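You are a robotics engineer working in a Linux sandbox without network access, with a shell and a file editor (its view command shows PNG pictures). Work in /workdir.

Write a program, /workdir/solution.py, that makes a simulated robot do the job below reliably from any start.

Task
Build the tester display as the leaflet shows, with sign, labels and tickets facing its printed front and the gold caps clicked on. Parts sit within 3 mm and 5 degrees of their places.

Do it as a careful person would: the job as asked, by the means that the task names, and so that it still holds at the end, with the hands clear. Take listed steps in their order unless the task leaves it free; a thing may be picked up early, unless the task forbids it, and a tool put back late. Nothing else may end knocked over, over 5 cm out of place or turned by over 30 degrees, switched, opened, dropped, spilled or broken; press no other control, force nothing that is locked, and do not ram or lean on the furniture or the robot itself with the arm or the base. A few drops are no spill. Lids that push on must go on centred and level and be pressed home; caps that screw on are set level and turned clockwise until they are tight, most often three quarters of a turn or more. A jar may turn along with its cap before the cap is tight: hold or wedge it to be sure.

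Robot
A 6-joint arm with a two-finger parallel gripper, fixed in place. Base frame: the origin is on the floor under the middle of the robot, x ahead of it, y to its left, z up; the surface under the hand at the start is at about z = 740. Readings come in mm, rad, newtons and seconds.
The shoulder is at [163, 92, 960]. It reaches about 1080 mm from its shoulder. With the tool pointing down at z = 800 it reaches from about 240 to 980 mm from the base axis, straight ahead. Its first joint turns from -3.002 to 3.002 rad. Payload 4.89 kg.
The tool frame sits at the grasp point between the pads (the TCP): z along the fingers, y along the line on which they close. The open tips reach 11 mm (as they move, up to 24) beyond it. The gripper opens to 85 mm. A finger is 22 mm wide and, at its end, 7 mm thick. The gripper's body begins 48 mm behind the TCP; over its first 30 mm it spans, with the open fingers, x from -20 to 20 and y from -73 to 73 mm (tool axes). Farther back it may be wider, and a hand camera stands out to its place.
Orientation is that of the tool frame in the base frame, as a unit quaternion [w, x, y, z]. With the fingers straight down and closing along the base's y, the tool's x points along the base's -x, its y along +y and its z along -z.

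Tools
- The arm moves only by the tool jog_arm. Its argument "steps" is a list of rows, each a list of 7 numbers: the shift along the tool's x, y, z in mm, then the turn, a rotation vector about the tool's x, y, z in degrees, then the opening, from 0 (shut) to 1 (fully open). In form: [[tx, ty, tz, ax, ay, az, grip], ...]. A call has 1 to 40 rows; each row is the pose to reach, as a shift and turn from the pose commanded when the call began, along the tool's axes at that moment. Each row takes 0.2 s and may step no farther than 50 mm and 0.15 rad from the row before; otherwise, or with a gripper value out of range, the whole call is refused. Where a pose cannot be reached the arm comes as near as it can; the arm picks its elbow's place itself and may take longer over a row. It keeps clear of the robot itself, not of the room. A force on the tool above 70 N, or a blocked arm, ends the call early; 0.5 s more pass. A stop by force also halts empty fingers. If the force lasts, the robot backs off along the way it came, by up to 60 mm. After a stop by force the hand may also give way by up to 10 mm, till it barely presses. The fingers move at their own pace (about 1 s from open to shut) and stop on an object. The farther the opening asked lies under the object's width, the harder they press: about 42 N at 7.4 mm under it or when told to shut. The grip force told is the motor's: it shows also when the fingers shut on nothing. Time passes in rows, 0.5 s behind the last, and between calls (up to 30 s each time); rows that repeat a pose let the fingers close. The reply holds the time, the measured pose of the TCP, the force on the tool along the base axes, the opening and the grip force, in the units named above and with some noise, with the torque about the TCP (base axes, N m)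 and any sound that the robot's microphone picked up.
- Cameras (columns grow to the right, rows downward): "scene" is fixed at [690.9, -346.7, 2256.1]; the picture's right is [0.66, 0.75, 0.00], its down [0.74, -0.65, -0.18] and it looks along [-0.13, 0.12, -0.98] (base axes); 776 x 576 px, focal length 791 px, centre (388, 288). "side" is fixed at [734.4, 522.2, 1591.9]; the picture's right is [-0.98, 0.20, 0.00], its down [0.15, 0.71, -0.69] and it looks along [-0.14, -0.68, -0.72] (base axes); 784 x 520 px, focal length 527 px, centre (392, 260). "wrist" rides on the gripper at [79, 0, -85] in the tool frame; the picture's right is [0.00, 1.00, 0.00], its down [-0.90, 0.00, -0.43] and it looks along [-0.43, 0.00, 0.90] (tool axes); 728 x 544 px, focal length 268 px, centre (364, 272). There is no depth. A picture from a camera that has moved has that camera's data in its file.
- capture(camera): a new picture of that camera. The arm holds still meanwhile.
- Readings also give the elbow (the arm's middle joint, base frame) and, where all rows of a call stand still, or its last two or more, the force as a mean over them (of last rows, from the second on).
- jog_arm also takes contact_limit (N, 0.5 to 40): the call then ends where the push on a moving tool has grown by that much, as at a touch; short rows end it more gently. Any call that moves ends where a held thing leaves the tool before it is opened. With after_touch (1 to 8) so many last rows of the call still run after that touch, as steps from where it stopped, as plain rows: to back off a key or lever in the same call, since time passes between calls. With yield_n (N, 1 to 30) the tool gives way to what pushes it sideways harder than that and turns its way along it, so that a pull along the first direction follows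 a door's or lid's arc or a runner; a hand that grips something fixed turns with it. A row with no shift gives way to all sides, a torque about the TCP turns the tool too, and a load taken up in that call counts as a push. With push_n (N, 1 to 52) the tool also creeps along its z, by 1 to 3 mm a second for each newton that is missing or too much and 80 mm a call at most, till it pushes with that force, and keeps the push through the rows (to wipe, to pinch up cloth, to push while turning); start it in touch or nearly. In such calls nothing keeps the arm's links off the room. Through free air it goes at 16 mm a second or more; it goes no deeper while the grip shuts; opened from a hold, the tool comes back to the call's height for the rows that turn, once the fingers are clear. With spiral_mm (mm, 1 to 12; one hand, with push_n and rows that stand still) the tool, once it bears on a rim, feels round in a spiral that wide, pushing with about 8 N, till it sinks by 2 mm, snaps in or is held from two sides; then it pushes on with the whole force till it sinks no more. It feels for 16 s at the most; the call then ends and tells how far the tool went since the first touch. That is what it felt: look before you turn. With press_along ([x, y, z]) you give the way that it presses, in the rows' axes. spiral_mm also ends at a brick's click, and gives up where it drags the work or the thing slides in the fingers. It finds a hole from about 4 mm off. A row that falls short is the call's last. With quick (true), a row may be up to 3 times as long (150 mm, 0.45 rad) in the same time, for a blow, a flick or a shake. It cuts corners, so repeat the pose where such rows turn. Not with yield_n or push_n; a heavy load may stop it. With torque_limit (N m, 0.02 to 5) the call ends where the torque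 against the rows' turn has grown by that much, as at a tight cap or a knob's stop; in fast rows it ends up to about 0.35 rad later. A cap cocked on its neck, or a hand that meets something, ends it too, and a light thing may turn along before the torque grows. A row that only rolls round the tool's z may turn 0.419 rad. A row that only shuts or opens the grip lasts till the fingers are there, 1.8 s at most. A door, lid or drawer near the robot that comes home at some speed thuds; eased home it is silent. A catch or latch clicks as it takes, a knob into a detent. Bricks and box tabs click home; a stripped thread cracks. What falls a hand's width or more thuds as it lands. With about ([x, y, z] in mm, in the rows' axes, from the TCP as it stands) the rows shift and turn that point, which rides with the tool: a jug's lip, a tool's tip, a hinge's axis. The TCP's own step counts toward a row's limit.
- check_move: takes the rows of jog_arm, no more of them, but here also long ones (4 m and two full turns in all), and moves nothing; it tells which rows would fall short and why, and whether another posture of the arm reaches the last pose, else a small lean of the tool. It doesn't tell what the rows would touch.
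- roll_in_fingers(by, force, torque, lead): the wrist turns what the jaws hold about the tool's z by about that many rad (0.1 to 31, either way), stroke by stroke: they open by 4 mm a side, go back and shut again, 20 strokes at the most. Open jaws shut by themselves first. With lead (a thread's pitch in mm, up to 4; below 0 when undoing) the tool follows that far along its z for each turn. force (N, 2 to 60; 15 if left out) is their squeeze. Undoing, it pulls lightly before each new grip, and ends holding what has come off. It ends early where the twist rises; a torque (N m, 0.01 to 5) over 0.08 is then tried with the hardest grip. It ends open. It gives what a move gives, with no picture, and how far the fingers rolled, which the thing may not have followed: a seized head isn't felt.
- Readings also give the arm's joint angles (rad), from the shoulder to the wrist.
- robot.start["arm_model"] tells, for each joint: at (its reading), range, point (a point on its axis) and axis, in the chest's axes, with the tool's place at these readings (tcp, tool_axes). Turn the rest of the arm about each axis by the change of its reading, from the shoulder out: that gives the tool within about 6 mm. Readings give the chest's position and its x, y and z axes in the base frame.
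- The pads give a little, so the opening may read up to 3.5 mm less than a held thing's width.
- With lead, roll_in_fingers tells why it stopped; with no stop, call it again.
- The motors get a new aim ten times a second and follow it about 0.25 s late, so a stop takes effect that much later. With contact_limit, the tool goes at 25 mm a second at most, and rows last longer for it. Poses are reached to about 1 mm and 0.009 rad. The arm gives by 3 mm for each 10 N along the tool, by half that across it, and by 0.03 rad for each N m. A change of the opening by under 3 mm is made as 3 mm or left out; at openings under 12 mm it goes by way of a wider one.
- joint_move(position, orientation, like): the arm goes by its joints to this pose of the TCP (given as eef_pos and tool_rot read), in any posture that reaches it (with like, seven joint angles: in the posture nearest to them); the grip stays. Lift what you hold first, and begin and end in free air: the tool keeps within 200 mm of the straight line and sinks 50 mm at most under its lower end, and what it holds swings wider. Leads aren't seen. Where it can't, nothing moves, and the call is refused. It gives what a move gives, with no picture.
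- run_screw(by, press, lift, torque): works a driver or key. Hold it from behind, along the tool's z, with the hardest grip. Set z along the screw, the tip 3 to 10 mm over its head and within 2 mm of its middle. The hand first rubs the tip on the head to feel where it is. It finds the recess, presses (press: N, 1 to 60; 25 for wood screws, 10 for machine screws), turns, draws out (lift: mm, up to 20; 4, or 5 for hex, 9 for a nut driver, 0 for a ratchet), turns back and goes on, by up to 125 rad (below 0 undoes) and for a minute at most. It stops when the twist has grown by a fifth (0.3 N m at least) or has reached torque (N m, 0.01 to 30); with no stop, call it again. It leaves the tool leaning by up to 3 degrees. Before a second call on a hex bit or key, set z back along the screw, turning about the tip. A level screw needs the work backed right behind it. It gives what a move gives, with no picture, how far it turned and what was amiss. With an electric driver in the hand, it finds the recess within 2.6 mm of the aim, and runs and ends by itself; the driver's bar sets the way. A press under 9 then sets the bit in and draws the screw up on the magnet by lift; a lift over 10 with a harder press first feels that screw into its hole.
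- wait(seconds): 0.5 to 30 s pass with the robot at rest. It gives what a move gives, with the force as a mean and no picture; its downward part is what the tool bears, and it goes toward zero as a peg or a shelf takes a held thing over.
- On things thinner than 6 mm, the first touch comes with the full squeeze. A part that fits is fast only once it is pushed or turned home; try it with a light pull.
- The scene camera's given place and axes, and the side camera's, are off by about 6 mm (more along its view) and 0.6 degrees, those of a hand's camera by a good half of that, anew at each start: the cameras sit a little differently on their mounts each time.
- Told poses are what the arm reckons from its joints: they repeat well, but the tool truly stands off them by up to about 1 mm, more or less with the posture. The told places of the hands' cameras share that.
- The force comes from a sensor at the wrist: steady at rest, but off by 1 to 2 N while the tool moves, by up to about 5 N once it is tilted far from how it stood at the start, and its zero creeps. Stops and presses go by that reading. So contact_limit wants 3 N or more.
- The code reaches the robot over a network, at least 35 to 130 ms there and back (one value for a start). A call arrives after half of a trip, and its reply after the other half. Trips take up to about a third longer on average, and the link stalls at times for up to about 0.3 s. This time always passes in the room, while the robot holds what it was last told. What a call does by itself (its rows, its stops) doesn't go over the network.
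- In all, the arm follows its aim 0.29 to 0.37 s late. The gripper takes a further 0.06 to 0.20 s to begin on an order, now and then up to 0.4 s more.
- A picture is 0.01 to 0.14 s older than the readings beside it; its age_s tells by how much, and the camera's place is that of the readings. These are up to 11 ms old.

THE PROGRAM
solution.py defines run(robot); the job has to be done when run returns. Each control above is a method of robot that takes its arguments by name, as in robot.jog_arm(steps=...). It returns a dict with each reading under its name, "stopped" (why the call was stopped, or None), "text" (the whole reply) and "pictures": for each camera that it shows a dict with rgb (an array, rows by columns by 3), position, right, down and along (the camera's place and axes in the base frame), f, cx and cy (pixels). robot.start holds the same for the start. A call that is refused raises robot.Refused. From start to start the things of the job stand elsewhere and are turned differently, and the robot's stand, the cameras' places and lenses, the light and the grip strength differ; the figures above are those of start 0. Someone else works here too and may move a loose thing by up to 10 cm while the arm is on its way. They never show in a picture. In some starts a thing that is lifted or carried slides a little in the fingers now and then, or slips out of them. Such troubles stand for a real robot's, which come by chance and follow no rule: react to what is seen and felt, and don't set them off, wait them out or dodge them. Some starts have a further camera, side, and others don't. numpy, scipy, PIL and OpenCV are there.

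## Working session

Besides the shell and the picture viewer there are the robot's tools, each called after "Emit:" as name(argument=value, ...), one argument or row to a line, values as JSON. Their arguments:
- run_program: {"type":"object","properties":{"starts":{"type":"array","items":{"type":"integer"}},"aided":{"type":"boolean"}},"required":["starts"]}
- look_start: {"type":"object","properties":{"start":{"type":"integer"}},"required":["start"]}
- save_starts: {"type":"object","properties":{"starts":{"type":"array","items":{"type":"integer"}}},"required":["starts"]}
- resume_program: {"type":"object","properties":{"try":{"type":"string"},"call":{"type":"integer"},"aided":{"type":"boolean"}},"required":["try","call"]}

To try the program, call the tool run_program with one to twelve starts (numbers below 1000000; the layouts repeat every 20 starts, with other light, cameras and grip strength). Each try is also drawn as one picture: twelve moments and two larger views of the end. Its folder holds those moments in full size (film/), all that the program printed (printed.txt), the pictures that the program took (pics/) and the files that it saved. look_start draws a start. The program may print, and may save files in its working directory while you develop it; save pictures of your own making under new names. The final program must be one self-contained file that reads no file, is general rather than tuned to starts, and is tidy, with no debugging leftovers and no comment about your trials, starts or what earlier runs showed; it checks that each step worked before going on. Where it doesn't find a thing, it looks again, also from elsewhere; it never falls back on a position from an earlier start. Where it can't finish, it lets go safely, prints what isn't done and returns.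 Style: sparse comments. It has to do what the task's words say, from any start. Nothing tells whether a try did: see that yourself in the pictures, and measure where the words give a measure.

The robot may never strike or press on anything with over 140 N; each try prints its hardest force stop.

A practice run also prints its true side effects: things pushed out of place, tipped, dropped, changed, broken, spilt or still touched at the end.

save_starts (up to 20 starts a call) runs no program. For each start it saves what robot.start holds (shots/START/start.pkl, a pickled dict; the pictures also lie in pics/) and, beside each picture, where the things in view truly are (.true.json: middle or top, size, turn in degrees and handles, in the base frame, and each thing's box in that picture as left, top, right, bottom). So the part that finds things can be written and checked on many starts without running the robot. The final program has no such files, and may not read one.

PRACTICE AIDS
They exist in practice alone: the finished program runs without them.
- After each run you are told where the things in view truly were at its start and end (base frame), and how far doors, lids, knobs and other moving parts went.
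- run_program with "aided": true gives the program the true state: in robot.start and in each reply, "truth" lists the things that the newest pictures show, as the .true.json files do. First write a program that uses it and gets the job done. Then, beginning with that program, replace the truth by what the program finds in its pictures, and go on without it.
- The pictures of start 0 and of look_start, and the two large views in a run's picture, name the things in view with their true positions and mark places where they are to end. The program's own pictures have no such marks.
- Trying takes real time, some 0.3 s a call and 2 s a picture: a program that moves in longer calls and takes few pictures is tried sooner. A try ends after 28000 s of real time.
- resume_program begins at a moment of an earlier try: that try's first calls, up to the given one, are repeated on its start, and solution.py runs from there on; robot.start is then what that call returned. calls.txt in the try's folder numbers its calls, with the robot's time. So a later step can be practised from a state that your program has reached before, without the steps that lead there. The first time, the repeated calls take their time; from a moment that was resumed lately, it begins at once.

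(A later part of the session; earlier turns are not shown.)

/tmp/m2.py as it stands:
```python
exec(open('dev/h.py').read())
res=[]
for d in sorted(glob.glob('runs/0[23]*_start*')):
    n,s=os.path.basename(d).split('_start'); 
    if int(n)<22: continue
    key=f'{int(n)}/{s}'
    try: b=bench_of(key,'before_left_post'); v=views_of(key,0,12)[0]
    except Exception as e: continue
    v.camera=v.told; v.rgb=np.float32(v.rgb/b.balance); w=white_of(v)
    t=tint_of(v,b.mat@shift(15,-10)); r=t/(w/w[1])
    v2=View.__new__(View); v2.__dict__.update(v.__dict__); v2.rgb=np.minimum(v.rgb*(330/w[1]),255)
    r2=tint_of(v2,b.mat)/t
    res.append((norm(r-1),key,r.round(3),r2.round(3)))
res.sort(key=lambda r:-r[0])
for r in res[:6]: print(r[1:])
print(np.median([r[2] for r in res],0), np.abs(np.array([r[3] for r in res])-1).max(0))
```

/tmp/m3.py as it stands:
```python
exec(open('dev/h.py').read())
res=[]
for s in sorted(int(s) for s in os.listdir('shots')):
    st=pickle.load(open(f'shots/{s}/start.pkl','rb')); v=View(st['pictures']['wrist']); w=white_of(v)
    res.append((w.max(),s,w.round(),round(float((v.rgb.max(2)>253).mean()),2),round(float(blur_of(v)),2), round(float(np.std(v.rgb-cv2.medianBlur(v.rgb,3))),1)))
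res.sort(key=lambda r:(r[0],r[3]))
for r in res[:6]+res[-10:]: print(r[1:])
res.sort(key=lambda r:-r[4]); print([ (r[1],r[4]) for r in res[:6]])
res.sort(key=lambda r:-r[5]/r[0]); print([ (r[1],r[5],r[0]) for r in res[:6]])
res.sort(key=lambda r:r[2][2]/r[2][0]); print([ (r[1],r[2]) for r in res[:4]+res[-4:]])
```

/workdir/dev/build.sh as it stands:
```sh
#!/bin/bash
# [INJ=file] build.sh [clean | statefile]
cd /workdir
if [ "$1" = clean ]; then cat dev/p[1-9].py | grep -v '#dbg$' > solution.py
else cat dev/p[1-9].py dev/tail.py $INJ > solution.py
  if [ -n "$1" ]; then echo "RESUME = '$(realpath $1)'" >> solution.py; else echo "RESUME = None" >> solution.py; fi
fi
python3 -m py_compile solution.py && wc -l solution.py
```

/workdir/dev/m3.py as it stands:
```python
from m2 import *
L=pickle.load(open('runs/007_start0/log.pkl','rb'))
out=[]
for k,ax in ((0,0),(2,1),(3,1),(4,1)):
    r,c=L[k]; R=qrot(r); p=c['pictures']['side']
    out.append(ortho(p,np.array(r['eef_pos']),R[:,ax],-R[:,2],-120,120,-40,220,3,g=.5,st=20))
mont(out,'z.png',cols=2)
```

```bash
cd /workdir; export OMP_NUM_THREADS=1 OPENBLAS_NUM_THREADS=1; python3 /tmp/m3.py | cut -c1-400; cat dev/mat_t.py; cat dev/tail.py | head -90
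```

```text
(1109, array([121., 119., 118.], dtype=float32), 0.0, 0.47, 2.1)
(4, array([123., 113., 100.], dtype=float32), 0.0, 0.13, 4.2)
(1092, array([123., 115.,  97.], dtype=float32), 0.0, 0.11, 3.8)
(10, array([127., 126., 116.], dtype=float32), 0.0, 0.17, 3.1)
(1106, array([127., 122., 118.], dtype=float32), 0.0, 0.24, 3.1)
(1068, array([128., 123., 117.], dtype=float32), 0.0, 0.43, 2.2)
(1037, array([222., 201., 170.], dtype=float32), 0.0, 0.58, 1.9)
(2, array([222., 218., 201.], dtype=float32), 0.01, 0.47, 3.1)
(0, array([223., 221., 214.], dtype=float32), 0.01, 0.52, 2.7)
(1142, array([225., 220., 194.], dtype=float32), 0.0, 0.37, 3.5)
(1116, array([225., 225., 208.], dtype=float32), 0.01, 0.64, 1.8)
(1031, array([237., 226., 198.], dtype=float32), 0.04, 0.2, 3.8)
(1053, array([237., 232., 212.], dtype=float32), 0.04, 0.22, 5.3)
(1135, array([239., 229., 212.], dtype=float32), 0.03, 0.39, 3.5)
(161, array([255., 255., 233.], dtype=float32), 0.16, 0.33, 3.8)
(1127, array([255., 248., 221.], dtype=float32), 0.17, 0.28, 6.3)
[(1025, 1.13), (1059, 1.11), (1128, 1.07), (1120, 1.06), (1040, 1.06), (1090, 1.05)]
[(1067, 8.8, np.float32(199.0)), (13, 8.5, np.float32(202.0)), (1141, 7.0, np.float32(172.0)), (1011, 6.0, np.float32(167.0)), (8, 6.5, np.float32(188.0)), (4, 4.2, np.float32(123.0))]
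[(1058, array([190., 172., 143.], dtype=float32)), (1151, array([143., 132., 108.], dtype=float32)), (1085, array([166., 150., 127.], dtype=float32)), (1111, array([192., 176., 147.], dtype=float32)), (1086, array([140., 142., 143.], dtype=float32)), (1159, array([134., 143., 137.], dtype=float32)), (1114, array([133., 143., 136.], dtype=float32)), (1179, array([206., 215., 213.], dtype=float32))]
exec(open('dev/h.py').read())
cam,level=sys.argv[1],float(sys.argv[2])
starts=sorted(int(s) for s in os.listdir('shots'))[::int(sys.argv[3]) if len(sys.argv)>3 else 1]
res=[]
for s in starts:
    st=pickle.load(open(f'shots/{s}/start.pkl','rb'))
    if cam not in st['pictures']: continue
    T=[t for f in glob.glob(f'shots/{s}/pics/*.true.json') for t in json.load(open(f))['things'] if t['name']=='header sign']
    if not T: T=[t for t in truth0(s) if t['name']=='header sign']
    true=standing(np.r_[T[0]['centre'][:2],749],-135)@shift(307,-127)
    v=View(st['pictures'][cam])
    if level and white_of(v).max()<250: v.rgb=np.float32(np.minimum(v.rgb*level/white_of(v)[1],255))
    score,pose=find_mat(v,np.array(st["eef_pos"])); e=untwist(inv(true)@pose); a=wrap(heading(inv(true)@pose),180)
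    res.append((round(score,2),s,round(e[0]),round(e[1]),round(a)))
res.sort()
bad=[r for r in res if max(abs(r[2]),abs(r[3]))>40 or abs(r[4])>6]
print(cam,level,len(res),'median',res[len(res)//2][0],'lowest',res[:4],'\n  bad',len(bad),bad[-5:])


# ---- debugging trailer
import os as _os, pickle as _pickle, time as _time, traceback as _tb
np.set_printoptions(precision=2, suppress=True, linewidth=220)
_S = {"calls": 0, "time": 0.0, "views": [], "file": None}


def _fmt(a):
    if isinstance(a, (float, np.floating)):
        return f"{a:.2f}"
    if isinstance(a, (list, tuple)):
        return "[" + " ".join(_fmt(x) for x in a) + "]"
    return str(a)


def dbg(*a, level=1):
    if _S["file"] is None:
        _S["file"] = open("dbg.txt", "a")
    _S["file"].write(f"{level} #{_S['calls']} t={_S['time']:.0f} c={_time.process_time():.0f} " + " ".join(_fmt(x) for x in a) + "\n")
    _S["file"].flush()


_print = print
if __name__ != "__main__":
    def print(*a):
        dbg("PRINT", *a)
        if str(a[0]).startswith(("The display", "Not done", "Stopped", "Trace")):
            _print(str(a[0])[:200])


def dbg_view(view):
    _os.makedirs("views", exist_ok=True)
    d = dict(view.__dict__)
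    d["rgb"] = np.clip(view.rgb, 0, 255).astype(np.uint8)
    d["blockers"] = [(s.half, s.round, s.pose) for s in view.blockers]
    _pickle.dump(d, open(f"views/{_S['calls']:04d}.pkl", "wb"))


_PF = ("pose", "home", "misses", "last_seen", "doubted", "done", "clicked", "flaw")


def _dump(b):
    return dict(leaflet=b.leaflet, mat=b.mat, base=b.base, error=b.error, surveyed=b.surveyed, upset=b.upset,
                balance=b.balance, sharpening=b.sharpening, mounts=b.mounts, held=b.held and b.held.name, hold=b.hold,
                grasp=b.grasp and (b.grasp.tool, b.grasp.width, b.grasp.opening),
                parts={p.name: {k: getattr(p, k) for k in _PF} for p in b.parts}, aim=b.arm.aim, opening=b.arm.opening,
                start={k: v for k, v in _S["start"].items() if k != "pictures"}, calls=_S["calls"])


def _load(b, d):
    b.mat, b.base, b.error, b.balance, b.mounts, b.hold = (d[k] for k in ("mat", "base", "error", "balance", "mounts", "hold"))
    b.surveyed, b.upset = d.get("surveyed", True), d.get("upset", False)
    b.leaflet, b.sharpening = d.get("leaflet"), d.get("sharpening", 0.0)
    b.grasp = d.get("grasp") and Grasp(*(*d["grasp"], 40)[:3])
    racks = [p[:3, 3] for h, r, p in d.get("racks", [])]
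    b.parts = [p for p in b.parts if p.name in d["parts"]]
    for p in b.parts:
        v = d["parts"][p.name]
            p.__dict__.update(v)
        else:
            p.pose, p.done = v
            p.clicked = p.done and p.kind is CAP
            old = [q for h, r, q in d["racks"] if p.kind.rack and np.allclose(2 * h, p.kind.rack)]
            if old:
                q = old[[o.name for o in b.parts if o.kind is p.kind].index(p.name)]
                p.home = standing((*q[:2, 3], b.mat[2, 3] + RACK_FLOOR), heading(q))
        if p.name == d["held"]:
            b.held = p
    b.arm.aim, b.arm.opening, b.extra = d["aim"], d["opening"], d.get("extra")


def dbg_state(b, name, **extra):
    _os.makedirs("states", exist_ok=True)
    _pickle.dump(dict(_dump(b), extra=extra), open(f"states/{_S['calls']:04d}_{name.replace(' ', '_')}.pkl", "wb"))


class _Spy:
    def __init__(self, robot):
        self._r, self.start, self.Refused = robot, robot.start, robot.Refused

    def __getattr__(self, name):
        def call(**k):
            _S["calls"] += 1
            if _S["calls"] - _S["first"] == MAX_CALLS:
                raise RuntimeError("too many calls")
            b, todo = _S.get("builder"), _S.get("inject", [])
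            hit = [t for t in todo if b and b.held and t[0] == b.held.name]
            if hit and name == "jog_arm" and len(k["steps"]) >= 8 and any(f.name == "travel" for f in _tb.extract_stack()):
```

```bash
cd /workdir; sed -n 1,420p dev/p6.py
```

```text
# ---------------------------------------------------------------- building

STEEPEST = 62.0
PAD_SPOTS = ((11, 11), (7, 7), (4.5, 8), (3, 3), (1.7, 11), (1.35, 1.35))  # from a pad's end and lower side
SIGN_STAND = shift(y=-13.5)
UNSEEN, UNCLICKED = "isn't to be seen in its place", "hasn't clicked"


@dataclass
class Grasp:
    tool: np.ndarray            # the tool in the part's frame
    width: float
    opening: float
    cost: float = 0.0
    entry: np.ndarray = None    # the tool as its fingers begin to shut

    def __post_init__(self):
        self.entry = self.tool if self.entry is None else self.entry


@dataclass
class Goal:
    pose: np.ndarray
    depth: float = 0.0
    cost: float = 0.0
    spin: float = None  # for a part's own place: how it is turned there


def spiral(count):
    """Offsets that cover a disc evenly, from its middle outward, and differently for each count."""
    k = np.arange(count)
    return 0.46 * np.sqrt(k)[:, None] * np.c_[np.sin(2.4 * k + count), np.cos(2.4 * k + count)]


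def close_to(a, b, distance, angle):
    change = untwist(inv(a) @ b)
    return norm(change[:3]) < distance and norm(change[3:]) < angle


def rise_over(part, pose, tool):
    """The way out that takes the finger tips over the part."""
    tips = apply(tool, tip_reach(0) * UP)
    return float(np.clip(apply(pose, part.kind.shape.skin)[:, 2].max() - tips[2] + 12, 20, 80))


def grasps(part, cramped=False):
    """The ways to hold a part. A fallen or cramped one is taken aslant, with the pads' corners if need be."""
    kind, margin = part.kind, part.kind.margins[0]
    for lean, (index, (x, height, inset)), (yaw, width) in itertools.product(
            kind.leans, enumerate(kind.grips), kind.widths.items()):
        tool = shift(x, 0, height) @ pointing_down(yaw, lean) @ shift(z=inset - tip_reach(width))
        yield Grasp(tool, width, width + margin, (lean < 0) / 2 + index / 2)
    for index, (centre, widths) in enumerate(kind.pinches if cramped or tilt(part.pose) > 6 else ()):
        for (yaw, width), lean in itertools.product(widths.items(), np.arange(-180, 180, 7.5)):
            pinch = centre @ pointing_down(yaw, lean)
            side, across, along = (part.pose @ pinch)[2, :3]
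            if -along >= np.cos(np.radians(STEEPEST)) and abs(across) < (0.3 if kind.round else 0.6):
                for inset, aside in PAD_SPOTS:
                    tool = pinch @ shift(np.sign(side) * (11 - aside), 0, inset - tip_reach(width))
                    if gap(apply(tool, hand_points(round(width + 4))), kind.shape.bulk, 1) >= 1:
                        cost = index + (11 - inset) / 4 + (11 - aside) / 10
                        yield Grasp(tool, width, width + min(margin, 14), cost)
    if kind is SIGN and part.fallen:
        yield from scoops(np.sign(part.pose[2, 1]))


def scoops(back_up):
    """Grasps of the lying sign in which one finger reaches under its top edge."""
    for yaw, x, roll, opening in itertools.product((90, -90), (0, 25, -25, 50, -50), (20, 35, 45, 55), (31, 21)):
        sine, cosine = np.sin(np.radians(roll)), np.cos(np.radians(roll))
        inset = min(25, (opening / 2 - 3 - 1.5 * cosine) / sine)
        depth = inset * cosine - 1.5 * sine
        top, hand = shift(x, 0, SIGN.shape.height), pointing_down(yaw) @ shift(z=-tip_reach(3))
        yield Grasp(top @ shift(z=-depth) @ hand, 3, opening, 4 + abs(x) / 20 + 60 / depth,
                    top @ shift(z=-inset) @ turn(x=-back_up * roll) @ hand)


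class Planner(Surveyor):
    """Chooses how to take a part and where to take it."""

    def target(self, part):
        """Where a part belongs, going by the parts that take it."""
        if not part.hosts:
            return self.base @ part.place
        seats = np.tile(part.place[:3, 3] + part.depth * UP, (len(part.hosts), 1))
        if len(seats) == 2:
            seats[:, 0] = [host.place[0, 3] for host in part.hosts]
        moved = np.array([apply(inv(self.base) @ host.pose @ inv(host.place), seat)
                          for host, seat in zip(part.hosts, seats)])
        across = moved[-1] - moved[0]
        return (self.base @ shift(*(moved - seats).mean(0)) @ part.place
                @ turn(z=np.degrees(np.arctan2(across[1], across[0]))))

    def awkwardness(self, tool, width, opening, rise, solids):
        """How tight it is for the hand to come to this pose and to leave it; inf if it can't."""
        stations = [shift(*h * way_out(tool)) @ tool for h in np.linspace(0, rise, 2 + int(rise / 22))]
        if not all(map(self.arm.reaches, (stations[0], stations[-1]))):
            return np.inf
        if gap(apply(tool, hand_points(round(width))), self.grounds(), 0) < -0.8:
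            return np.inf
        room = 9.0
        for station in stations:
            room = self.clearance(station, opening, solids, room)
            if room < 1.2:
                return np.inf
        return 30 / room - 30 / 9 + 150 * max(0, self.arm.posture(stations[-1]).stretch - 0.95)

    def ease(self, pose, choice, solids):
        """The cost of the handiest of some grasps on a part in a pose."""
        lowest = np.inf
        options = [(grasp.cost + slant(pose @ grasp.entry) / 16, grasp) for grasp in choice
                   if slant(pose @ grasp.entry) < STEEPEST]
        for cost, grasp in sorted(options, key=lambda option: option[0]):
            if cost < lowest:
                cost += self.awkwardness(pose @ grasp.entry, grasp.width, grasp.opening, 25, solids)
                lowest = min(lowest, cost)
        return lowest

    def plan(self, part, goals, choice=None):
        """The handiest grasp that is clear both at the part and at one of the goals, with that goal."""
        if not goals:
            return None
        held = part is self.held
        choice = choice or ([Grasp(inv(self.hold), self.grasp.width, 0)] if held else list(grasps(part)))
        solids, known = self.obstacles(part, BASE) + [BASE.solids[0].at(raised(self.base, -2))], {}
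        first = part.pose @ np.array([grasp.entry for grasp in choice])
        last = np.array([goal.pose for goal in goals])[:, None] @ np.array([grasp.tool for grasp in choice])
        costs = np.degrees(np.arccos(np.clip(-last[..., :3, 1] @ self.base[:3, 0], -1, 1))) / 90
        costs += [grasp.cost for grasp in choice]
        for miss in () if held else part.misses:
            tips, camera = norm((first - miss)[:, :3] @ [[0, 79], [0, 0], [0, -85], [1, 1]], axis=1).T
            costs += 8 * (tips < 10) + np.clip(12 - camera / 10, 0, 8)
        costs += [[goal.cost + norm(untwist(inv(part.pose) @ goal.pose)[3:]) / 200] for goal in goals]
        for ends in [last] if held else [first, last]:
            angles = slant(ends)
            costs += np.where(angles > STEEPEST, np.inf, angles / 16 + (angles / 40) ** 2)
            costs += 6 * ends[..., 2, 1] ** 2

        def tightness(pose, tool, width, opening, least):
            key = (np.rint(tool * 20).astype(int).tobytes(), width, opening)
            if key not in known:
                known[key] = self.awkwardness(tool, width, opening, max(least, rise_over(part, pose, tool)), solids)
            return known[key]

        best, lowest = None, np.inf
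        for i, j in zip(*np.unravel_index(np.argsort(costs, None), costs.shape)):
            goal, grasp, cost = goals[i], choice[j], costs[i, j]
            if cost >= lowest:
                break
            if not held:
                cost += tightness(part.pose, first[j], grasp.width, grasp.opening, 0)
            if cost < lowest:
                shortfalls = {0, part.fallen * (2.5 if goal.depth else 5 * (tilt(goal.pose) > 20))}
                cost += min(4 * short + tightness(goal.pose, raised(last[i, j], short), grasp.width,
                                                  grasp.width + part.kind.margins[1], goal.depth + 18)
                            for short in shortfalls)
            if cost < lowest:
                best, lowest = (grasp, goal), cost
        if best: dbg("plan", part.name, "width", best[0].width, "slants", slant(part.pose @ best[0].entry), slant(best[1].pose @ best[0].tool), "yaw", yaw_and_swing(inv(self.base) @ best[1].pose @ best[0].tool)[0], "goal", best[1].spin, untwist(inv(self.mat) @ best[1].pose).round(), lowest)  #dbg
        else: dbg("no plan", part.name, len(goals))  #dbg
        return best

    def free_spots(self, part):
        """Places on the mat with room to set a part down, the roomiest first."""
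        x, y = grid_of(np.array(MAT_SIZE) / 2 - 45, 20)
        points = apply(self.mat, np.c_[x.ravel(), y.ravel(), np.full(x.size, 10)])
        room = np.min([solid.distance(points) for solid in self.obstacles(part)], axis=0)
        worth = np.minimum(room, 75) - 0.03 * norm(points - part.pose[:3, 3], axis=1) - 0.05 * y.ravel()
        worth[room < norm(part.kind.shape.skin[:, :2], axis=1).max() * (0.3 if part.kind is SHELF else 1) + 6] = -np.inf
        found = []
        while len(found) < 5 and worth.max() > -np.inf:
            found.append(points[worth.argmax()])
            worth[norm(points - found[-1], axis=1) < 50] = -np.inf
        return [standing(point - 10 * UP, heading(self.base)) for point in found]

    def ledges(self, sign):
        """Where the fallen sign can lie on the base with room for a finger under its top edge."""
        back_up, solids, goals = np.sign(sign.pose[2, 1]), self.obstacles(sign), []
        lying = shift(z=1.5) @ turn(x=90) @ turn(z=90 - 90 * back_up) @ shift(z=20 - SIGN.shape.height)
        sides = (0, BASE.size[1]), (90, BASE.size[0]), (-90, BASE.size[0])
        for (yaw, across), along in itertools.product(sides, range(-60, 61, 20)):
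            pose = self.base @ turn(z=yaw) @ shift(along, -across / 2) @ lying
            goals.append(Goal(pose, 0, self.ease(pose, scoops(back_up), solids) + abs(along) / 30))
        return goals

    def beds(self, part, spots):
        """Where a fallen part can lie on the mat, the cheaper the more room there is to stand it up."""
        shape, up, solids = part.kind.shape, part.pose[2, :3], self.obstacles(part)
        upper = np.degrees(np.arctan2(up[0], -up[1])) * part.kind.round
        sides = [turn(x=-90) @ turn(z=spin - upper) @ shift(*-shape.middle) for spin in (0, 90, 180, 270)]
        heights = [-apply(side, shape.skin)[:, 2].min() for side in sides]
        sides = [raised(side, height) for side, height in zip(sides, heights) if side[2, :3] @ up > 0.98
                 or height < 1.2 * min(heights) and side[2, :3] @ up > -0.3 + 0.6 * (abs(up[2]) < 0.5)]
        goals = []
        for spot, yaw in itertools.product(spots, range(-180, 180, 30)):
            bed = spot @ turn(z=yaw)
            tools = [bed @ shift(0, shape.height / 3, 12) @ pointing_down(*hand) @ shift(z=-tip_reach(40))
                     for hand in ((0, -35), (180, 45))]
            cost = 40 + sum(min(12, self.awkwardness(tool, 40, 60, 30, solids)) for tool in tools)
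            goals += [Goal(bed @ side, 0, cost) for side in sides]
        return goals

    def resting_places(self, part):
        """Where a part can wait: in its rack, upright on the mat or, if it has fallen, lying more handily."""
        kind, spots = part.kind, self.free_spots(part)
        goals = self.beds(part, spots) if part.fallen else []
        if kind is SIGN and part.fallen:
            goals += self.ledges(part)
        if part.home is not None:
            goals += [Goal(part.home @ turn(z=spin), kind.rack[2] - RACK_FLOOR, spin / 90) for spin in (0, 180)]
        for (rank, spot), yaw in itertools.product(enumerate(spots), range(-180, 180, 30)):
            cost = 4 + rank + abs(yaw) / (100 if part.fallen else 15)
            goals.append(Goal(spot @ turn(z=yaw), 0, cost + 20 * (kind in (SIGN, TICKET))))
        racks, others = self.racks(), self.things(part, BASE)
        base = [BASE.solids[0].at(self.base)]
        return [goal for goal in goals if gap(skin := apply(goal.pose, kind.shape.skin), others, 1) >= 1
                and (goal.depth or gap(skin, others + racks, 4) >= 4 and gap(skin + 5 * UP, base, 4) >= 4)]

    def homeward(self, part, choice):
        """A grasp and a goal that take a part to its own place, or None."""
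        if part.kind is SIGN and tilt(part.pose) > 8:
            return self.plan(part, [Goal(self.base @ SIGN_STAND, spin=0)], choice)
        if part.fallen and part.kind.round:
            return None
        return self.plan(part, [Goal(self.target(part) @ turn(z=spin), part.depth, spin=spin)
                                for spin in part.kind.spins], choice)

    def leads_on(self, part, pose):
        """Whether a part that rested in a pose could be taken to its place or, if it lay, be stood up."""
        present, part.pose = part.pose, pose
        choice = list(grasps(part))
        upright = [goal for goal in self.resting_places(part) if tilt(goal.pose) < 20] if part.fallen else []
        found = self.homeward(part, choice) or self.plan(part, upright, choice)
        part.pose = present
        return found is not None

    def halfway(self, part, choice):
        """A grasp and a goal that leave a part where it is handier to take, or None."""
        goals = [goal for goal in self.resting_places(part) if not close_to(goal.pose, part.pose, 15, 15)]
        tried = []
        while len(tried) < 6 and (found := self.plan(part, goals, choice)):
            if self.leads_on(part, found[1].pose):
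                return found
            tried.append(found)
            goals = [goal for goal in goals if not close_to(goal.pose, found[1].pose, 60, 50)]
        return tried[0] if tried else None

    def next_move(self, part):
        for cramped in (False, True)[int(tilt(part.pose) > 6):]:
            choice = list(grasps(part, cramped))
            found = self.homeward(part, choice) or self.halfway(part, choice)
            if found:
                return found
        return None

    def fingertips_at(self, part, point, stroke=np.zeros(3)):
        """The handiest pose in which the shut finger tips come down to a point and can make a stroke."""
        solids, options = self.obstacles(part, BASE) + [BASE.solids[0].at(raised(self.base, -2))], []
        for lean, yaw in itertools.product(range(0, 51, 10), range(-180, 180, 30)):
            tool = frame((self.base @ pointing_down(yaw, lean))[:3, :3])
            tool = shift(*point - apply(tool, (10 * (lean > 0), 0, tip_reach(0)))) @ tool
            cost = max(self.awkwardness(shift(*share * stroke) @ tool, 0, 0, 25, solids) for share in (0, 0.5, 1))
            if gap(apply(raised(tool, 4), hand_points(0)), part.solids(), 1) >= 1:
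                options.append((cost + lean / 8 + abs(yaw) / 200, tool))
        cost, tool = min(options, key=lambda option: option[0], default=(np.inf, None))
        if cost == np.inf:
            raise NoWay(f"the hand can't get at the {part.name}")
        return tool

    def nudges(self, part):
        """Strokes that bring a part into the open, the best first: from where, by how much, whether on its top."""
        shape, solids, options = part.kind.shape, self.obstacles(part), []
        middle, skin = apply(part.pose, shape.middle), apply(part.pose, shape.skin)
        fence = solids + [block(2000, 200, -99, 99, 0, -MAT_SIZE[1] / 2 - 100).at(self.mat)]
        choice = [grasp for grasp in grasps(part) if slant(part.pose @ grasp.entry) < 25][::1 + 2 * part.kind.round]

        def outside(way, distance):
            points = middle + np.arange(0, shape.radius + 20, 0.5)[:, None] * way
            return points[np.argmax(shape.distance(apply(inv(part.pose), points)) > distance)]

        for angle, length in itertools.product(range(0, 360, 20), (20, 50)):
            way = turn(z=angle)[:3, 0]
            rooms = [gap(skin + share * length * way + 2.5 * UP, fence, 25) for share in (0, 0.3, 0.65, 1)]
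            if min(rooms) > min(rooms[0], 2) - 0.7:
                cost = min(20, self.ease(shift(*length * way) @ part.pose, choice, solids)) - rooms[-1] / 5
                cost += self.rng.uniform(0, 3)
                options.append((cost, np.r_[outside(-way, 17)[:2], skin[:, 2].min() + 1], (length + 6) * way, False))
                rolls = part.kind.round and part.fallen and abs(way @ part.pose[:3, 2]) < 0.5
                if rolls or abs(skin[:, 2].min() - self.mat[2, 3]) > 3:
                    options.append((cost + 2, outside(UP, 0), length * way, True))
        return [option[1:] for option in sorted(options, key=lambda option: option[0])]


class Builder(Planner):
    """Takes the parts one by one, seats them, checks them, and puts right what has gone wrong."""

    def __init__(self, robot):
        super().__init__(robot)
        self.grasp, self.firmness = None, 0.0
        self.upset = False

    def approach(self, part, choose):
        """Brings the hand over a part and makes sure of where that is. Returns choose's grasp and goal."""
        arm = self.arm
        for _ in range(4):
            found = choose(part)
            if found is None:
                return None
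            grasp, before = found[0], part.pose
            if abs(arm.opening - grasp.opening) > 3:
                arm.grip(grasp.opening)
            tool = before @ grasp.entry
            over = shift(*rise_over(part, before, tool) * way_out(tool)) @ tool
            views = []
            if part.kind in (SIGN, TICKET) and not part.fallen:
                self.travel(self.within_reach(shift(*15 * UP - 60 * self.base[:3, 1]) @ over))
                views.append(self.look())
            try:
                self.travel(over)
            except NoWay:
                part.misses += (tool,)
                raise
            views.append(self.look())
            pose, share = self.refit(part, before, views, 5)
            dbg("hover", untwist(inv(before) @ pose), share)  #dbg
            if share < (0.45 if part.doubted else part.kind.plain):
                part.doubted = True
                part.lose()
                raise Trouble(f"the {part.name} isn't where it was")
            part.pose = self.facing(part, pose, views)
            change = untwist(inv(before) @ part.pose)
            if part.kind in (POT, TESTER): dbg("facing", change[5])  #dbg
            if norm(change[:3]) < 4 and norm(change[3:]) < 7:
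                self.mind_neighbours(part, views)
                return found
        raise Trouble(f"the {part.name} doesn't stand still")

    def mind_neighbours(self, part, views):
        for other in self.standing_about(part):
            if not other.done and other.kind is not CUP and norm((other.pose - part.pose)[:2, 3]) < 170:
                share = colour_share(other, other.pose, views, self.things(other) + self.racks())
                dbg("neighbour", other.name, share, level=1 + (share > 0.4))  #dbg
                if share < 0.1 and not other.doubted:
                    other.doubted = True
                    raise Trouble(f"the {other.name} isn't where it was")

    def close_on(self, part, grasp):
        arm, tool = self.arm, part.pose @ grasp.entry
        out, rise = way_out(tool), rise_over(part, part.pose, tool)
        over, short = shift(*rise * out) @ tool, 0.0
        part.misses += (tool,)
        arm.settle(shift(*(rise - 8) * out) @ tool)
        flat = gap(apply(tool, hand_points(round(grasp.width))), self.grounds(), 1) < 1
        if arm.advance(-(rise - 8 + 5 * flat) * out, 6, 2 if flat else 5):
            growth = (tip_reach(grasp.opening) - tip_reach(grasp.width)) * tool[2, 2]
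            growth -= (grasp.opening - grasp.width) / 2 * abs(tool[2, 1])
            short = (arm.pose - tool)[:3, 3] @ out + (max(growth, 0) if flat else 0.5)
            dbg("touched", short, flat, growth, arm.reply["force"])  #dbg
            if short > 3:
                arm.glide(over)
                raise Trouble(f"the fingers met something at the {part.name}")
        arm.settle(shift(*short * out) @ tool)
        error = untwist(inv(arm.pose) @ tool) * (1, 0, 1, 0, 1, 0)
        arm.grip(grasp.width - part.kind.squeeze)
        dbg("gripped", arm.width, arm.reply["force"], untwist(inv(tool) @ arm.pose))  #dbg
        widest = grasp.width + 1.5 if grasp.entry is grasp.tool else grasp.opening - 3
        if not max(1.2, grasp.width - 4.5) < arm.width < widest:
            arm.grip(grasp.opening)
            arm.glide(over)
            raise Trouble(f"the fingers missed the {part.name}")
        self.held, self.hold, self.grasp = part, twist(error) @ inv(grasp.tool), grasp
        self.firmness, part.misses = arm.grip_force, ()
        if part.at_home(part.pose) and tilt(part.pose) < 8 and part.kind is not SIGN:
            part.home = standing(part.pose[:3, 3], heading(part.pose))

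    def lift(self):
        arm, low = self.arm, self.arm.aim
        way = 36 * way_out(low) if self.grasp.entry is self.grasp.tool else 80 * UP
        try:
            arm.glide(shift(*way) @ low, 10)
        except Trouble:
            if arm.holds():
                arm.advance((low - arm.aim)[:3, 3], 3)
                self.let_go(self.held.pose)
            raise

    def let_go(self, pose):
        arm, part = self.arm, self.held
        part.pose, self.held = pose, None
        arm.grip(max(arm.width, self.grasp.width) + part.kind.margins[1])
        out = way_out(arm.aim)
        rise = rise_over(part, pose, arm.pose) + max(0.0, (arm.pose - arm.aim)[:3, 3] @ out)
        arm.glide(shift(*rise * out) @ arm.aim, 10)

    def feel_hold(self, view):
        """Updates how the part sits in the fingers. Tells by how much it has slid."""
        part, before = self.held, view.tool @ self.hold
        shape, tips = part.kind.shape, tip_reach(self.arm.width)
        up, across = way_out(view.tool), view.tool[:3, 1]
        axes = frame(np.c_[np.cross(across, up), across, up], apply(view.tool, (tips - 10) * UP))
        pads = apply(view.tool, spots((-10, 0, 10), [0], tips - np.arange(1, 37, 5)))
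        swing = 0.4 if slant(view.tool) < 25 or part.kind is SIGN else 2.0

        def tried(penalty, drop, span, loose):
            pose, share = fit(shape, shift(*-drop * up) @ before, [view], span, loose, axes)
            share *= shape.distance(apply(inv(pose), pads)).min() < 0
            return share * min(1.0, 0.8 + colour_share(part, pose, [view]) / 2) - penalty, share, pose

        found = [tried(0, 0, np.zeros(6), (0.6, 0.4, 0.6, 0.4, swing, 0.4))]
        found += [tried(0.05 + abs(drop) / 400, drop, (0, 0, 4, 0, 0, 0), (0.6, 0.4, 4, 0.4, swing, 0.4))
                  for drop in (-4, 4, 12, 20, 28)]
        if swing > 1:
            found.append(tried(0.03, 0, (3, 0, 3, 0, 0, 0), (3, 0.4, 3, 0.4, 0.4, 0.4)))
        found.append(tried(0.3 / (1 + swing / 2), 0, (6, 0, 12, 0, 6 + 6 * swing, 0), (9, 0.4, 9, 0.4, 15, 0.4)))
        _, share, pose = max(found, key=lambda f: f[0])
        dbg("in hand", untwist(inv(axes) @ pose @ inv(before) @ axes), [f[0] for f in found], self.arm.width)  #dbg
        off_the_pads = part.kind.squeeze > 5 and self.arm.grip_force < 0.78 * self.firmness
        if share < 0.35 or off_the_pads or not -4.5 < self.arm.width - self.grasp.width < 2.5:
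            raise Trouble(f"the {part.name} isn't in the fingers as it should be")
        self.hold, part.pose = inv(view.tool) @ pose, pose
```

```bash
cd /workdir; sed -n 420,805p dev/p6.py
```

```text
        self.hold, part.pose = inv(view.tool) @ pose, pose
        change = untwist(inv(before) @ pose)
        return max(norm(change[:3]), norm(change[3:5]))

    def regrip_sign(self):
        """Stands the held sign on the base, where it levels itself, and takes hold of it anew."""
        arm, sign, stand, old = self.arm, self.held, self.base @ SIGN_STAND, self.grasp
        self.travel(raised(stand @ old.tool, 55))
        arm.advance(-70 * UP, 7, 3)
        dbg("sign stands", self.height_over(stand), arm.reply["force"], arm.reply["moment"])  #dbg
        sign.pose = stand
        choice = [grasp for grasp in grasps(sign) if grasp.tool[:3, 1] @ old.tool[:3, 1] > 0]
        found = self.plan(sign, [Goal(self.target(sign), sign.depth)], choice)
        self.grasp = found[0] if found else choice[0]
        arm.grip(13)
        arm.settle(stand @ self.grasp.tool)
        arm.grip(0)
        view = self.look()
        pose, _ = fit(SIGN.shape, stand, [view], (7, 0, 0, 0, 0, 0), (7, 0.6, 0.4, 0.6, 0.2, 0.4), stand @ shift(z=65))
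        dbg("regripped", untwist(inv(stand) @ pose), _, arm.width)  #dbg
        self.hold = inv(view.tool) @ pose
        self.lift()

    def seen_in_place(self, part, views, span=0.0):
        kind, pose = part.kind, standing(self.target(part)[:3, 3], heading(part.pose))
        spans = np.r_[span, span * (kind is not TICKET), span, kind.play, 0]
        loose = spans + (0.3, 0.3, 0.5, 0.5, 0.5, 0 if kind.round else 1)
        hiding = self.held.solids() if self.held else []
        rim = -np.inf if kind in (SIGN, CAP, SHELF) else pose[2, 3] + part.depth + 0.5
        return fit(kind.shape, pose, views, spans, loose, raised(pose, 4 * (kind is TICKET)),
                   blockers=self.things(part) + hiding, floor=max(rim, part.veil(pose)))

    def line_up(self, part, spin, doubt):
        """Holds the part over its place and looks at both. Returns the place."""
        aside = shift(y=-60, z=12) if part.kind is SIGN else shift()
        for _ in range(3):
            self.travel(raised(self.target(part) @ aside @ turn(z=spin) @ inv(self.hold), part.depth + 18))
            view = self.look()
            slid = self.feel_hold(view)
            if part.kind.round:
                angle = untwist(inv(part.pose) @ self.facing(part, part.pose, [view]))[5]
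                if part.kind in (POT, TESTER): dbg("in hand facing", angle)  #dbg
                self.hold = self.hold @ turn(z=angle * (abs(angle) < 20))
            self.follow_base([view])
            for host in part.hosts:
                pose, share = self.seen_in_place(host, [view], 1.0 * (host.kind is SHELF))
                dbg("host", host.name, untwist(inv(self.base @ host.place) @ pose), share, level=1 + (not doubt))  #dbg
                host.pose = pose if share > 0.5 and (doubt or host.kind is SHELF) else self.base @ host.place
            target = self.target(part) @ turn(z=spin)
            if slid < 3:
                return target
            if part.kind is SIGN:
                self.regrip_sign()
            elif not self.plan(part, [Goal(target, part.depth)]):
                break
        raise Trouble(f"the {part.name} has slid in the fingers")

    def height_over(self, target):
        return (self.arm.pose @ self.hold)[2, 3] - target[2, 3]

    def seat(self, target, depth, tries):
        """Lowers the held part into a hole, trying beside it where it meets the rim."""
        arm, kind, rim = self.arm, self.held.kind, depth
        above = raised(target @ inv(self.hold), rim + 3)
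        arm.glide(raised(above, max(0.0, (arm.aim - above)[2, 3])))
        blocked, doubt = arm.advance((above - arm.aim)[:3, 3], 4), 2.5
        for dx, dy in () if blocked else spiral(tries) * kind.search:
            arm.settle(raised(target @ shift(dx, dy) @ inv(self.hold), rim + 3))
            for length in (depth + 10, 25):
                if arm.advance(-length * UP, 4, 1.5 if kind.squeeze < 5 else 3):
                    break
            sunk = rim - self.height_over(target)
            dbg("descent", (dx, dy), depth - sunk, arm.reply["force"], arm.reply.get("heard"))  #dbg
            if doubt < sunk < depth - 1.2 and kind is not CAP:
                arm.advance(-(depth - sunk + 6) * UP, 10, 2)
                sunk = rim - self.height_over(target)
                dbg("push", depth - sunk, arm.reply["force"])  #dbg
            if sunk > max(3.5, depth - 6):
                return True
            arm.glide(raised(arm.aim, max(0.0, sunk) + 3), 10)
            if -2.5 < sunk < doubt:
                rim, doubt = rim - sunk, 1.4
        arm.glide(raised(arm.aim, 15), 10)
        return False

    def seat_sign(self, sign, target):
        """Dips one tab into its groove, leans that post aside a little, and swings the other tab in."""
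        arm = self.arm

        def tipped(x, z, angle):
            return target @ shift(x, 0, sign.depth + z) @ turn(y=-angle) @ inv(self.hold)

        arm.glide(raised(arm.aim, 24))
        arm.glide(tipped(0, 42, 0))
        arm.settle(tipped(2.3, 40, 6))
        arm.jog([arm.aim] * 3)
        free = np.array(arm.reply["moment"])
        for pose in (tipped(2.3, 1.7, 6), tipped(-2.5, 1.7, 6), tipped(-1.9, -9, 0), tipped(0, -14, 0)):
            stopped = arm.jog(between(arm.aim, pose, 4, 1), contact_limit=4)
            torque = (arm.reply["moment"] - free) @ target[:3, 1]
            dbg("sign entry", bool(stopped), self.height_over(target), arm.reply["force"], torque)  #dbg
            if stopped or abs(torque) > 0.16:
                break
        else:
            landed = arm.advance((raised(self.base @ sign.place @ inv(self.hold), -9) - arm.aim)[:3, 3], 7)
            dbg("sign down", self.height_over(target), arm.reply["force"])  #dbg
            if landed and -5 < self.height_over(target) < 8:
                return True
        arm.glide(raised(arm.aim, sign.depth + 45 - self.height_over(target)), 10)
        return False

    def wedge(self):
        """Turns a seated ticket till its ends touch opposite walls of its slot, which keeps it from tipping."""
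        arm = self.arm
        axis = shift(*(arm.aim @ self.hold)[:3, 3])
        arm.jog([axis @ turn(z=angle) @ inv(axis) @ arm.aim for angle in np.arange(0.25, 3.6, 0.25)], torque_limit=0.15)
        dbg("wedge", untwist(inv(self.base) @ arm.pose @ self.hold))  #dbg

    def install(self, part, spin):
        """Puts the held part in its place."""
        self.arm.snapped = False
        for attempt, tries in enumerate((7, 16, 30)):
            if part.kind is SIGN and (attempt or tilt(part.pose) > 8):
                self.regrip_sign()
            target = self.line_up(part, spin, attempt > 0)
            dbg_state(self, "inspected " + part.name)  #dbg
            if self.seat_sign(part, target) if part.kind is SIGN else self.seat(target, part.depth, tries):
                break
        else:
            raise Trouble(f"the {part.name} doesn't go in")
        if part.kind is CAP and not self.arm.snapped:
            self.arm.advance(-14 * UP, 24, 2)
            dbg("click", self.arm.reply.get("heard"), self.arm.reply["force"])  #dbg
        if part.kind is TICKET:
            self.wedge()
        part.done = True
        self.let_go(target @ turn(z=-spin))
        part.clicked = part.kind is CAP and self.arm.snapped

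    def set_down(self, goal):
        """Puts the held part in its rack or on the mat. Tells whether it did."""
        arm = self.arm
        self.travel(raised(goal.pose @ inv(self.hold), goal.depth + 20))
        view = self.look()
        with contextlib.suppress(Trouble):
            self.feel_hold(view)
        if goal.depth and self.held.kind is TICKET:
            slot, share = fit(TICKET_RACK_SLOT, goal.pose, [view], (2, 2, 0, 0, 0, 1), (3, 3, 0, 0, 0, 1),
                              blockers=self.things())
            dbg("rack slot", untwist(inv(goal.pose) @ slot), share)  #dbg
            goal.pose = slot if share > 0.7 else goal.pose
        if goal.depth:
            if not self.seat(goal.pose, goal.depth, 16):
                return False
        else:
            arm.glide(raised(goal.pose @ inv(self.hold), 20))
            if not arm.advance(-13 * UP, 3, 3):
                lying = self.held.kind is TICKET and tilt(goal.pose) > 20
                arm.advance(-(4.5 if lying else 21) * UP, 3, 1.2)
        dbg("set down", self.height_over(goal.pose))  #dbg
        self.let_go(goal.pose)
        return True

    def put_away(self, rack=True):
        """Sets down what the fingers hold, wherever that can be done."""
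        goals = [goal for goal in self.resting_places(self.held) if rack or not goal.depth]
        while found := self.plan(self.held, goals):
            if self.set_down(found[1]):
                return
            goals = [goal for goal in goals if not goal.depth]
        for spot in self.free_spots(self.held)[:1]:
            with contextlib.suppress(NoWay):
                self.travel(self.within_reach(raised(spot, 60 + self.held.kind.shape.height) @ pointing_down()))
        self.arm.advance(-320 * UP, 3, 8)
        self.let_go(self.arm.pose @ self.hold)

    def nudge(self, part):
        """Pushes or rolls a part that the fingers can't get round into the open, with their shut tips."""
        arm = self.arm
        arm.grip(0)
        for point, stroke, on_top in self.nudges(part):
            with contextlib.suppress(NoWay):
                tool = self.fingertips_at(part, point, stroke)
                self.travel(raised(tool, 22))
                break
        else:
            part.lose()
            raise Trouble(f"the hand can't get at the {part.name}")
        dbg("nudge", apply(inv(self.mat), point), stroke @ self.mat[:3, :3], on_top, slant(tool))  #dbg
        touched = arm.advance(-25 * UP, 3, 3)
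        if on_top:
            arm.press(4, stroke)
        else:
            arm.settle(raised(arm.pose, 0.6 * touched))
            arm.advance(stroke, 7)
            arm.glide(shift(*25 * UP - 3 * unit(stroke)) @ arm.aim, 10)
        part.pose = shift(*stroke) @ part.pose

    def move(self, part):
        """Takes a part to its place, or a step nearer to that."""
        found = None if part.fallen and len(part.misses) > 1 else self.approach(part, self.next_move)
        if found is None:
            part.misses = ()
            self.nudge(part)
        else:
            grasp, goal = found
            self.close_on(part, grasp)
            self.lift()
            if goal.spin is not None:
                return self.install(part, goal.spin)
            if not self.set_down(goal):
                self.put_away(rack=False)
        pose, share = self.look_closely(part, apply(part.pose, part.kind.shape.middle))
        if share > 0.6:
            part.pose = pose
        else:
            part.lose()

    def press_cap(self, cap):
        """Presses a cap home from above with the shut finger tips."""
        arm = self.arm
        on_top = self.fingertips_at(cap, apply(cap.pose, CAP.shape.height * UP))
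        self.travel(raised(on_top, 22))
        arm.grip(0)
        arm.snapped = False
        for force in (32, 50):
            if not cap.clicked:
                arm.settle(raised(on_top, 6))
                arm.advance(-12 * UP, 4, 3)
                arm.press(force)
                cap.clicked = arm.snapped
                dbg("top press", force, cap.clicked, untwist(inv(on_top) @ arm.pose))  #dbg

    def straighten(self, sign):
        """Takes hold of the seated sign and brings it, and the posts with it, back to the middle."""
        place = self.base @ sign.place
        found = self.approach(sign, lambda part: self.plan(part, [Goal(place)]))
        if found:
            self.close_on(sign, found[0])
            try:
                self.arm.settle(raised(place, (sign.pose - place)[2, 3]) @ inv(self.hold))
            finally:
                self.let_go(place)
            for part in self.parts:
                if part.done and part.kind in (POST, CAP):
                    part.pose = self.base @ part.place

    def fault(self, part, views, enough=0.45):
        """What the views show to be wrong with a seated part, or None."""
        pose, share = self.seen_in_place(part, views, 1.5)
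        if share < enough:
            dbg("UNSEEN", part.name, share)  #dbg
            return UNSEEN
        part.pose = self.facing(part, pose, views)
        off = inv(self.base @ part.place) @ part.pose
        dbg("SEEN", part.name, untwist(off), share, len(views))  #dbg
        if part.kind is CAP and not part.clicked:
            return UNCLICKED
        if norm(apply(off, part.kind.shape.middle) - part.kind.shape.middle) > 2.4 or tilt(off) > 3.5:
            return "isn't quite in its place"
        if part.kind.spins is not ANY_WAY and min(abs(wrap(heading(off) - s)) for s in part.kind.spins) > 3:
            return "doesn't face the front"
        return None

    def examine(self, part):
        """A seated part's fault, going by a glance or, if that leaves a doubt, by views from three sides."""
        if part.kind is not SIGN:
            fault = self.fault(part, [self.look()], part.kind.plain + 0.05)
            if fault in (None, UNCLICKED):
                return fault
        middle = apply(part.pose, part.kind.shape.middle)
        views = self.look_from([(middle, 130 + part.kind.shape.radius, yaw, 35) for yaw in (-45, 0, 45)])
        self.follow_base(views)
        return self.fault(part, views)

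    def mend(self, part, fault):
        sign = self.part_of(SIGN)
        pinned = any(other.done and (part in other.hosts or other.kind is CAP and part is sign)
                     for other in self.parts)
        if fault is UNCLICKED:
            self.press_cap(part)
        elif part.kind in (POST, SIGN, CAP) and sign.done and fault is not UNSEEN:
            self.straighten(sign)
        elif not pinned and not part.clicked:
            part.done = False
            if fault is UNSEEN:
                part.lose()

    def free_hand(self):
        arm = self.arm
        part = self.held
        if part and arm.holds():
            self.put_away()
            return part.lose()
        if part:
            self.held = None
            part.lose(arm.pose @ self.hold)
        clear = raised(arm.aim, 45)
        if arm.reaches(clear):
            arm.advance(45 * way_out(arm.aim), 10, 15)

    def see_to(self, part):
        """Works at a part until it sits in its place and looks right, as far as that can be done."""
        mended, troubles = 0, collections.Counter()
        for _ in range(24):
            try:
                if self.upset or part.pose is None:
                    self.free_hand()
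                    self.arm.grip(FULL_OPENING)
                    self.survey_again()
                    self.upset = False
                self.arm.jog([self.arm.aim])  #dbg
                dbg_state(self, "before " + part.name)  #dbg
                if part.pose is None:
                    raise Trouble(f"the {part.name} isn't to be found")
                if not part.done:
                    self.move(part)
                    continue
                part.flaw = self.examine(part)
                if part.flaw is None or mended == 2:
                    return
                print(f"The {part.name} {part.flaw}.")
                mended += 1
                self.mend(part, part.flaw)
            except Trouble as trouble:
                dbg("TROUBLE", trouble)  #dbg
                print(f"At the {part.name}: {str(trouble)[:70]}.")
                self.upset = True
                troubles[str(trouble)] += 1
                if troubles[str(trouble)] == 6:
                    break
        raise Trouble(f"the {part.name} can't be put in its place")

    def front_views(self):
        stations = [(-110, 20, 60, 230, -30, 35), (0, 71, 170, 260, 0, 35), (0, -20, 40, 230, 0, 40),
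                    (110, 20, 60, 230, 30, 35), (0, 0, 60, 330, 0, 15)]
        views = self.look_from([(apply(self.base, s[:3]), *s[3:]) for s in stations])
        self.follow_base(views)
        return views

    def build(self):
        if "resume" in _S: _load(self, _S["resume"])  #dbg
        for attempts_left in (2, 1, 0):
            if self.surveyed: break  #dbg
            try:
                self.survey()
                break
            except Trouble:
                if not attempts_left:
                    raise
        for part in self.parts:
            if part.done: continue  #dbg
            self.see_to(part)
        self.arm.grip(FULL_OPENING)
        for _ in range(2):
            views = self.front_views()
            doubtful = [part for part in self.parts if self.fault(part, views)]
            for part in doubtful:
                self.see_to(part)
            if not doubtful:
                break

    def finish(self):
        """Lets go safely, takes the hand clear, and tells what isn't done."""
        if self.base is not None:
            with contextlib.suppress(Trouble):
                self.free_hand()
            with contextlib.suppress(Trouble):
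                self.arm.grip(FULL_OPENING)
                clear = self.vantage(self.base[:3, 3], 420, 0, 20)
                if clear is not None:
                    self.travel(clear)
        wanting = [f"the {part.name} {part.flaw if part.done else 'is not in its place'}"
                   for part in self.parts if part.flaw or not part.done]
        print("Not done: " + "; ".join(wanting) + "." if wanting else "The display is built.")


def run(robot):
    builder = Builder(robot)
    _S["builder"] = builder  #dbg
    try:
        builder.build()
    except Trouble as trouble:
        print(f"Stopped: {trouble}.")
    finally:
        builder.finish()
```

```bash
cd /workdir; export OMP_NUM_THREADS=1 OPENBLAS_NUM_THREADS=1; timeout 550 python3 dev/mat_t.py scene 0 | cut -c1-400
```

```text
scene 0.0 200 median 0.42 lowest [(0.3, 152, 3, 1, 0), (0.3, 1036, -6, -2, 0), (0.31, 1075, 4, -10, 0), (0.31, 1080, -3, 4, 0)] 
  bad 0 []
```

```bash
cd /workdir; export OMP_NUM_THREADS=1 OPENBLAS_NUM_THREADS=1; sed -n 90,140p dev/tail.py; dev/build.sh
```

```text
            if hit and name == "jog_arm" and len(k["steps"]) >= 8 and any(f.name == "travel" for f in _tb.extract_stack()):
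                todo.remove(hit[0])
                rows, g = k["steps"], k["steps"][0][6]
                n = max(1, min(len(rows) - 2, int(hit[0][1] * len(rows))))
                wide = min(1.0, (b.arm.width + 12) / 85)
                self._r.jog_arm(steps=rows[:n] + [row[:6] + [wide] for row in rows[n:n + 2]])
                r = dict(self._r.jog_arm(steps=[[0, 0, 0, 0, 0, 0, wide]] * 3 + [[0, 0, 0, 0, 0, 0, g]]), stopped="injected drop")
                _S["calls"] += 1
                dbg("INJECTED", hit[0][0], untwist(inv(b.mat) @ b.arm.pose))
                return r
            r = getattr(self._r, name)(**k)
            if "time" in r:
                _S["time"] = r["time"]
            if r.get("truth"):
                _S["truth"] = r["truth"]
                if name == "capture":
                    _os.makedirs("truth", exist_ok=True)
                    _pickle.dump(r["truth"], open(f"truth/{_S['calls']:04d}.pkl", "wb"))
            if name != "capture":
                open("texts.txt", "a").write(f"#{_S['calls']} {r['text']}\n")
            return r
        return call


_run = run
INJECT = {}
MAX_CALLS = 1300
ONLY = False


def run(robot):
    spy = _Spy(robot)
    _S["start"] = dict(robot.start)
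    _S["inject"] = list(INJECT.get(int(_os.getcwd().split("start")[-1]), []))
    if INJECT:
        see_to = Builder.see_to

        def lenient(self, part):
            wanted = [p for p in self.parts if p.name in dict(mine)]
            if ONLY and not (part in wanted or any(part in p.hosts or any(part in h.hosts for h in p.hosts) for p in wanted)):
                return
            try:
                see_to(self, part)
            except Trouble as t:
                dbg("GAVE UP", t)
                if any(part in other.hosts for other in self.parts):
                    raise
                self.parts = [p for p in self.parts if p is not part]
        fault, mine = Builder.fault, list(_S["inject"])
        Builder.fault = lambda self, part, *a: fault(self, part, *a) if part.done else None
        Builder.see_to = lenient
2638 solution.py
```

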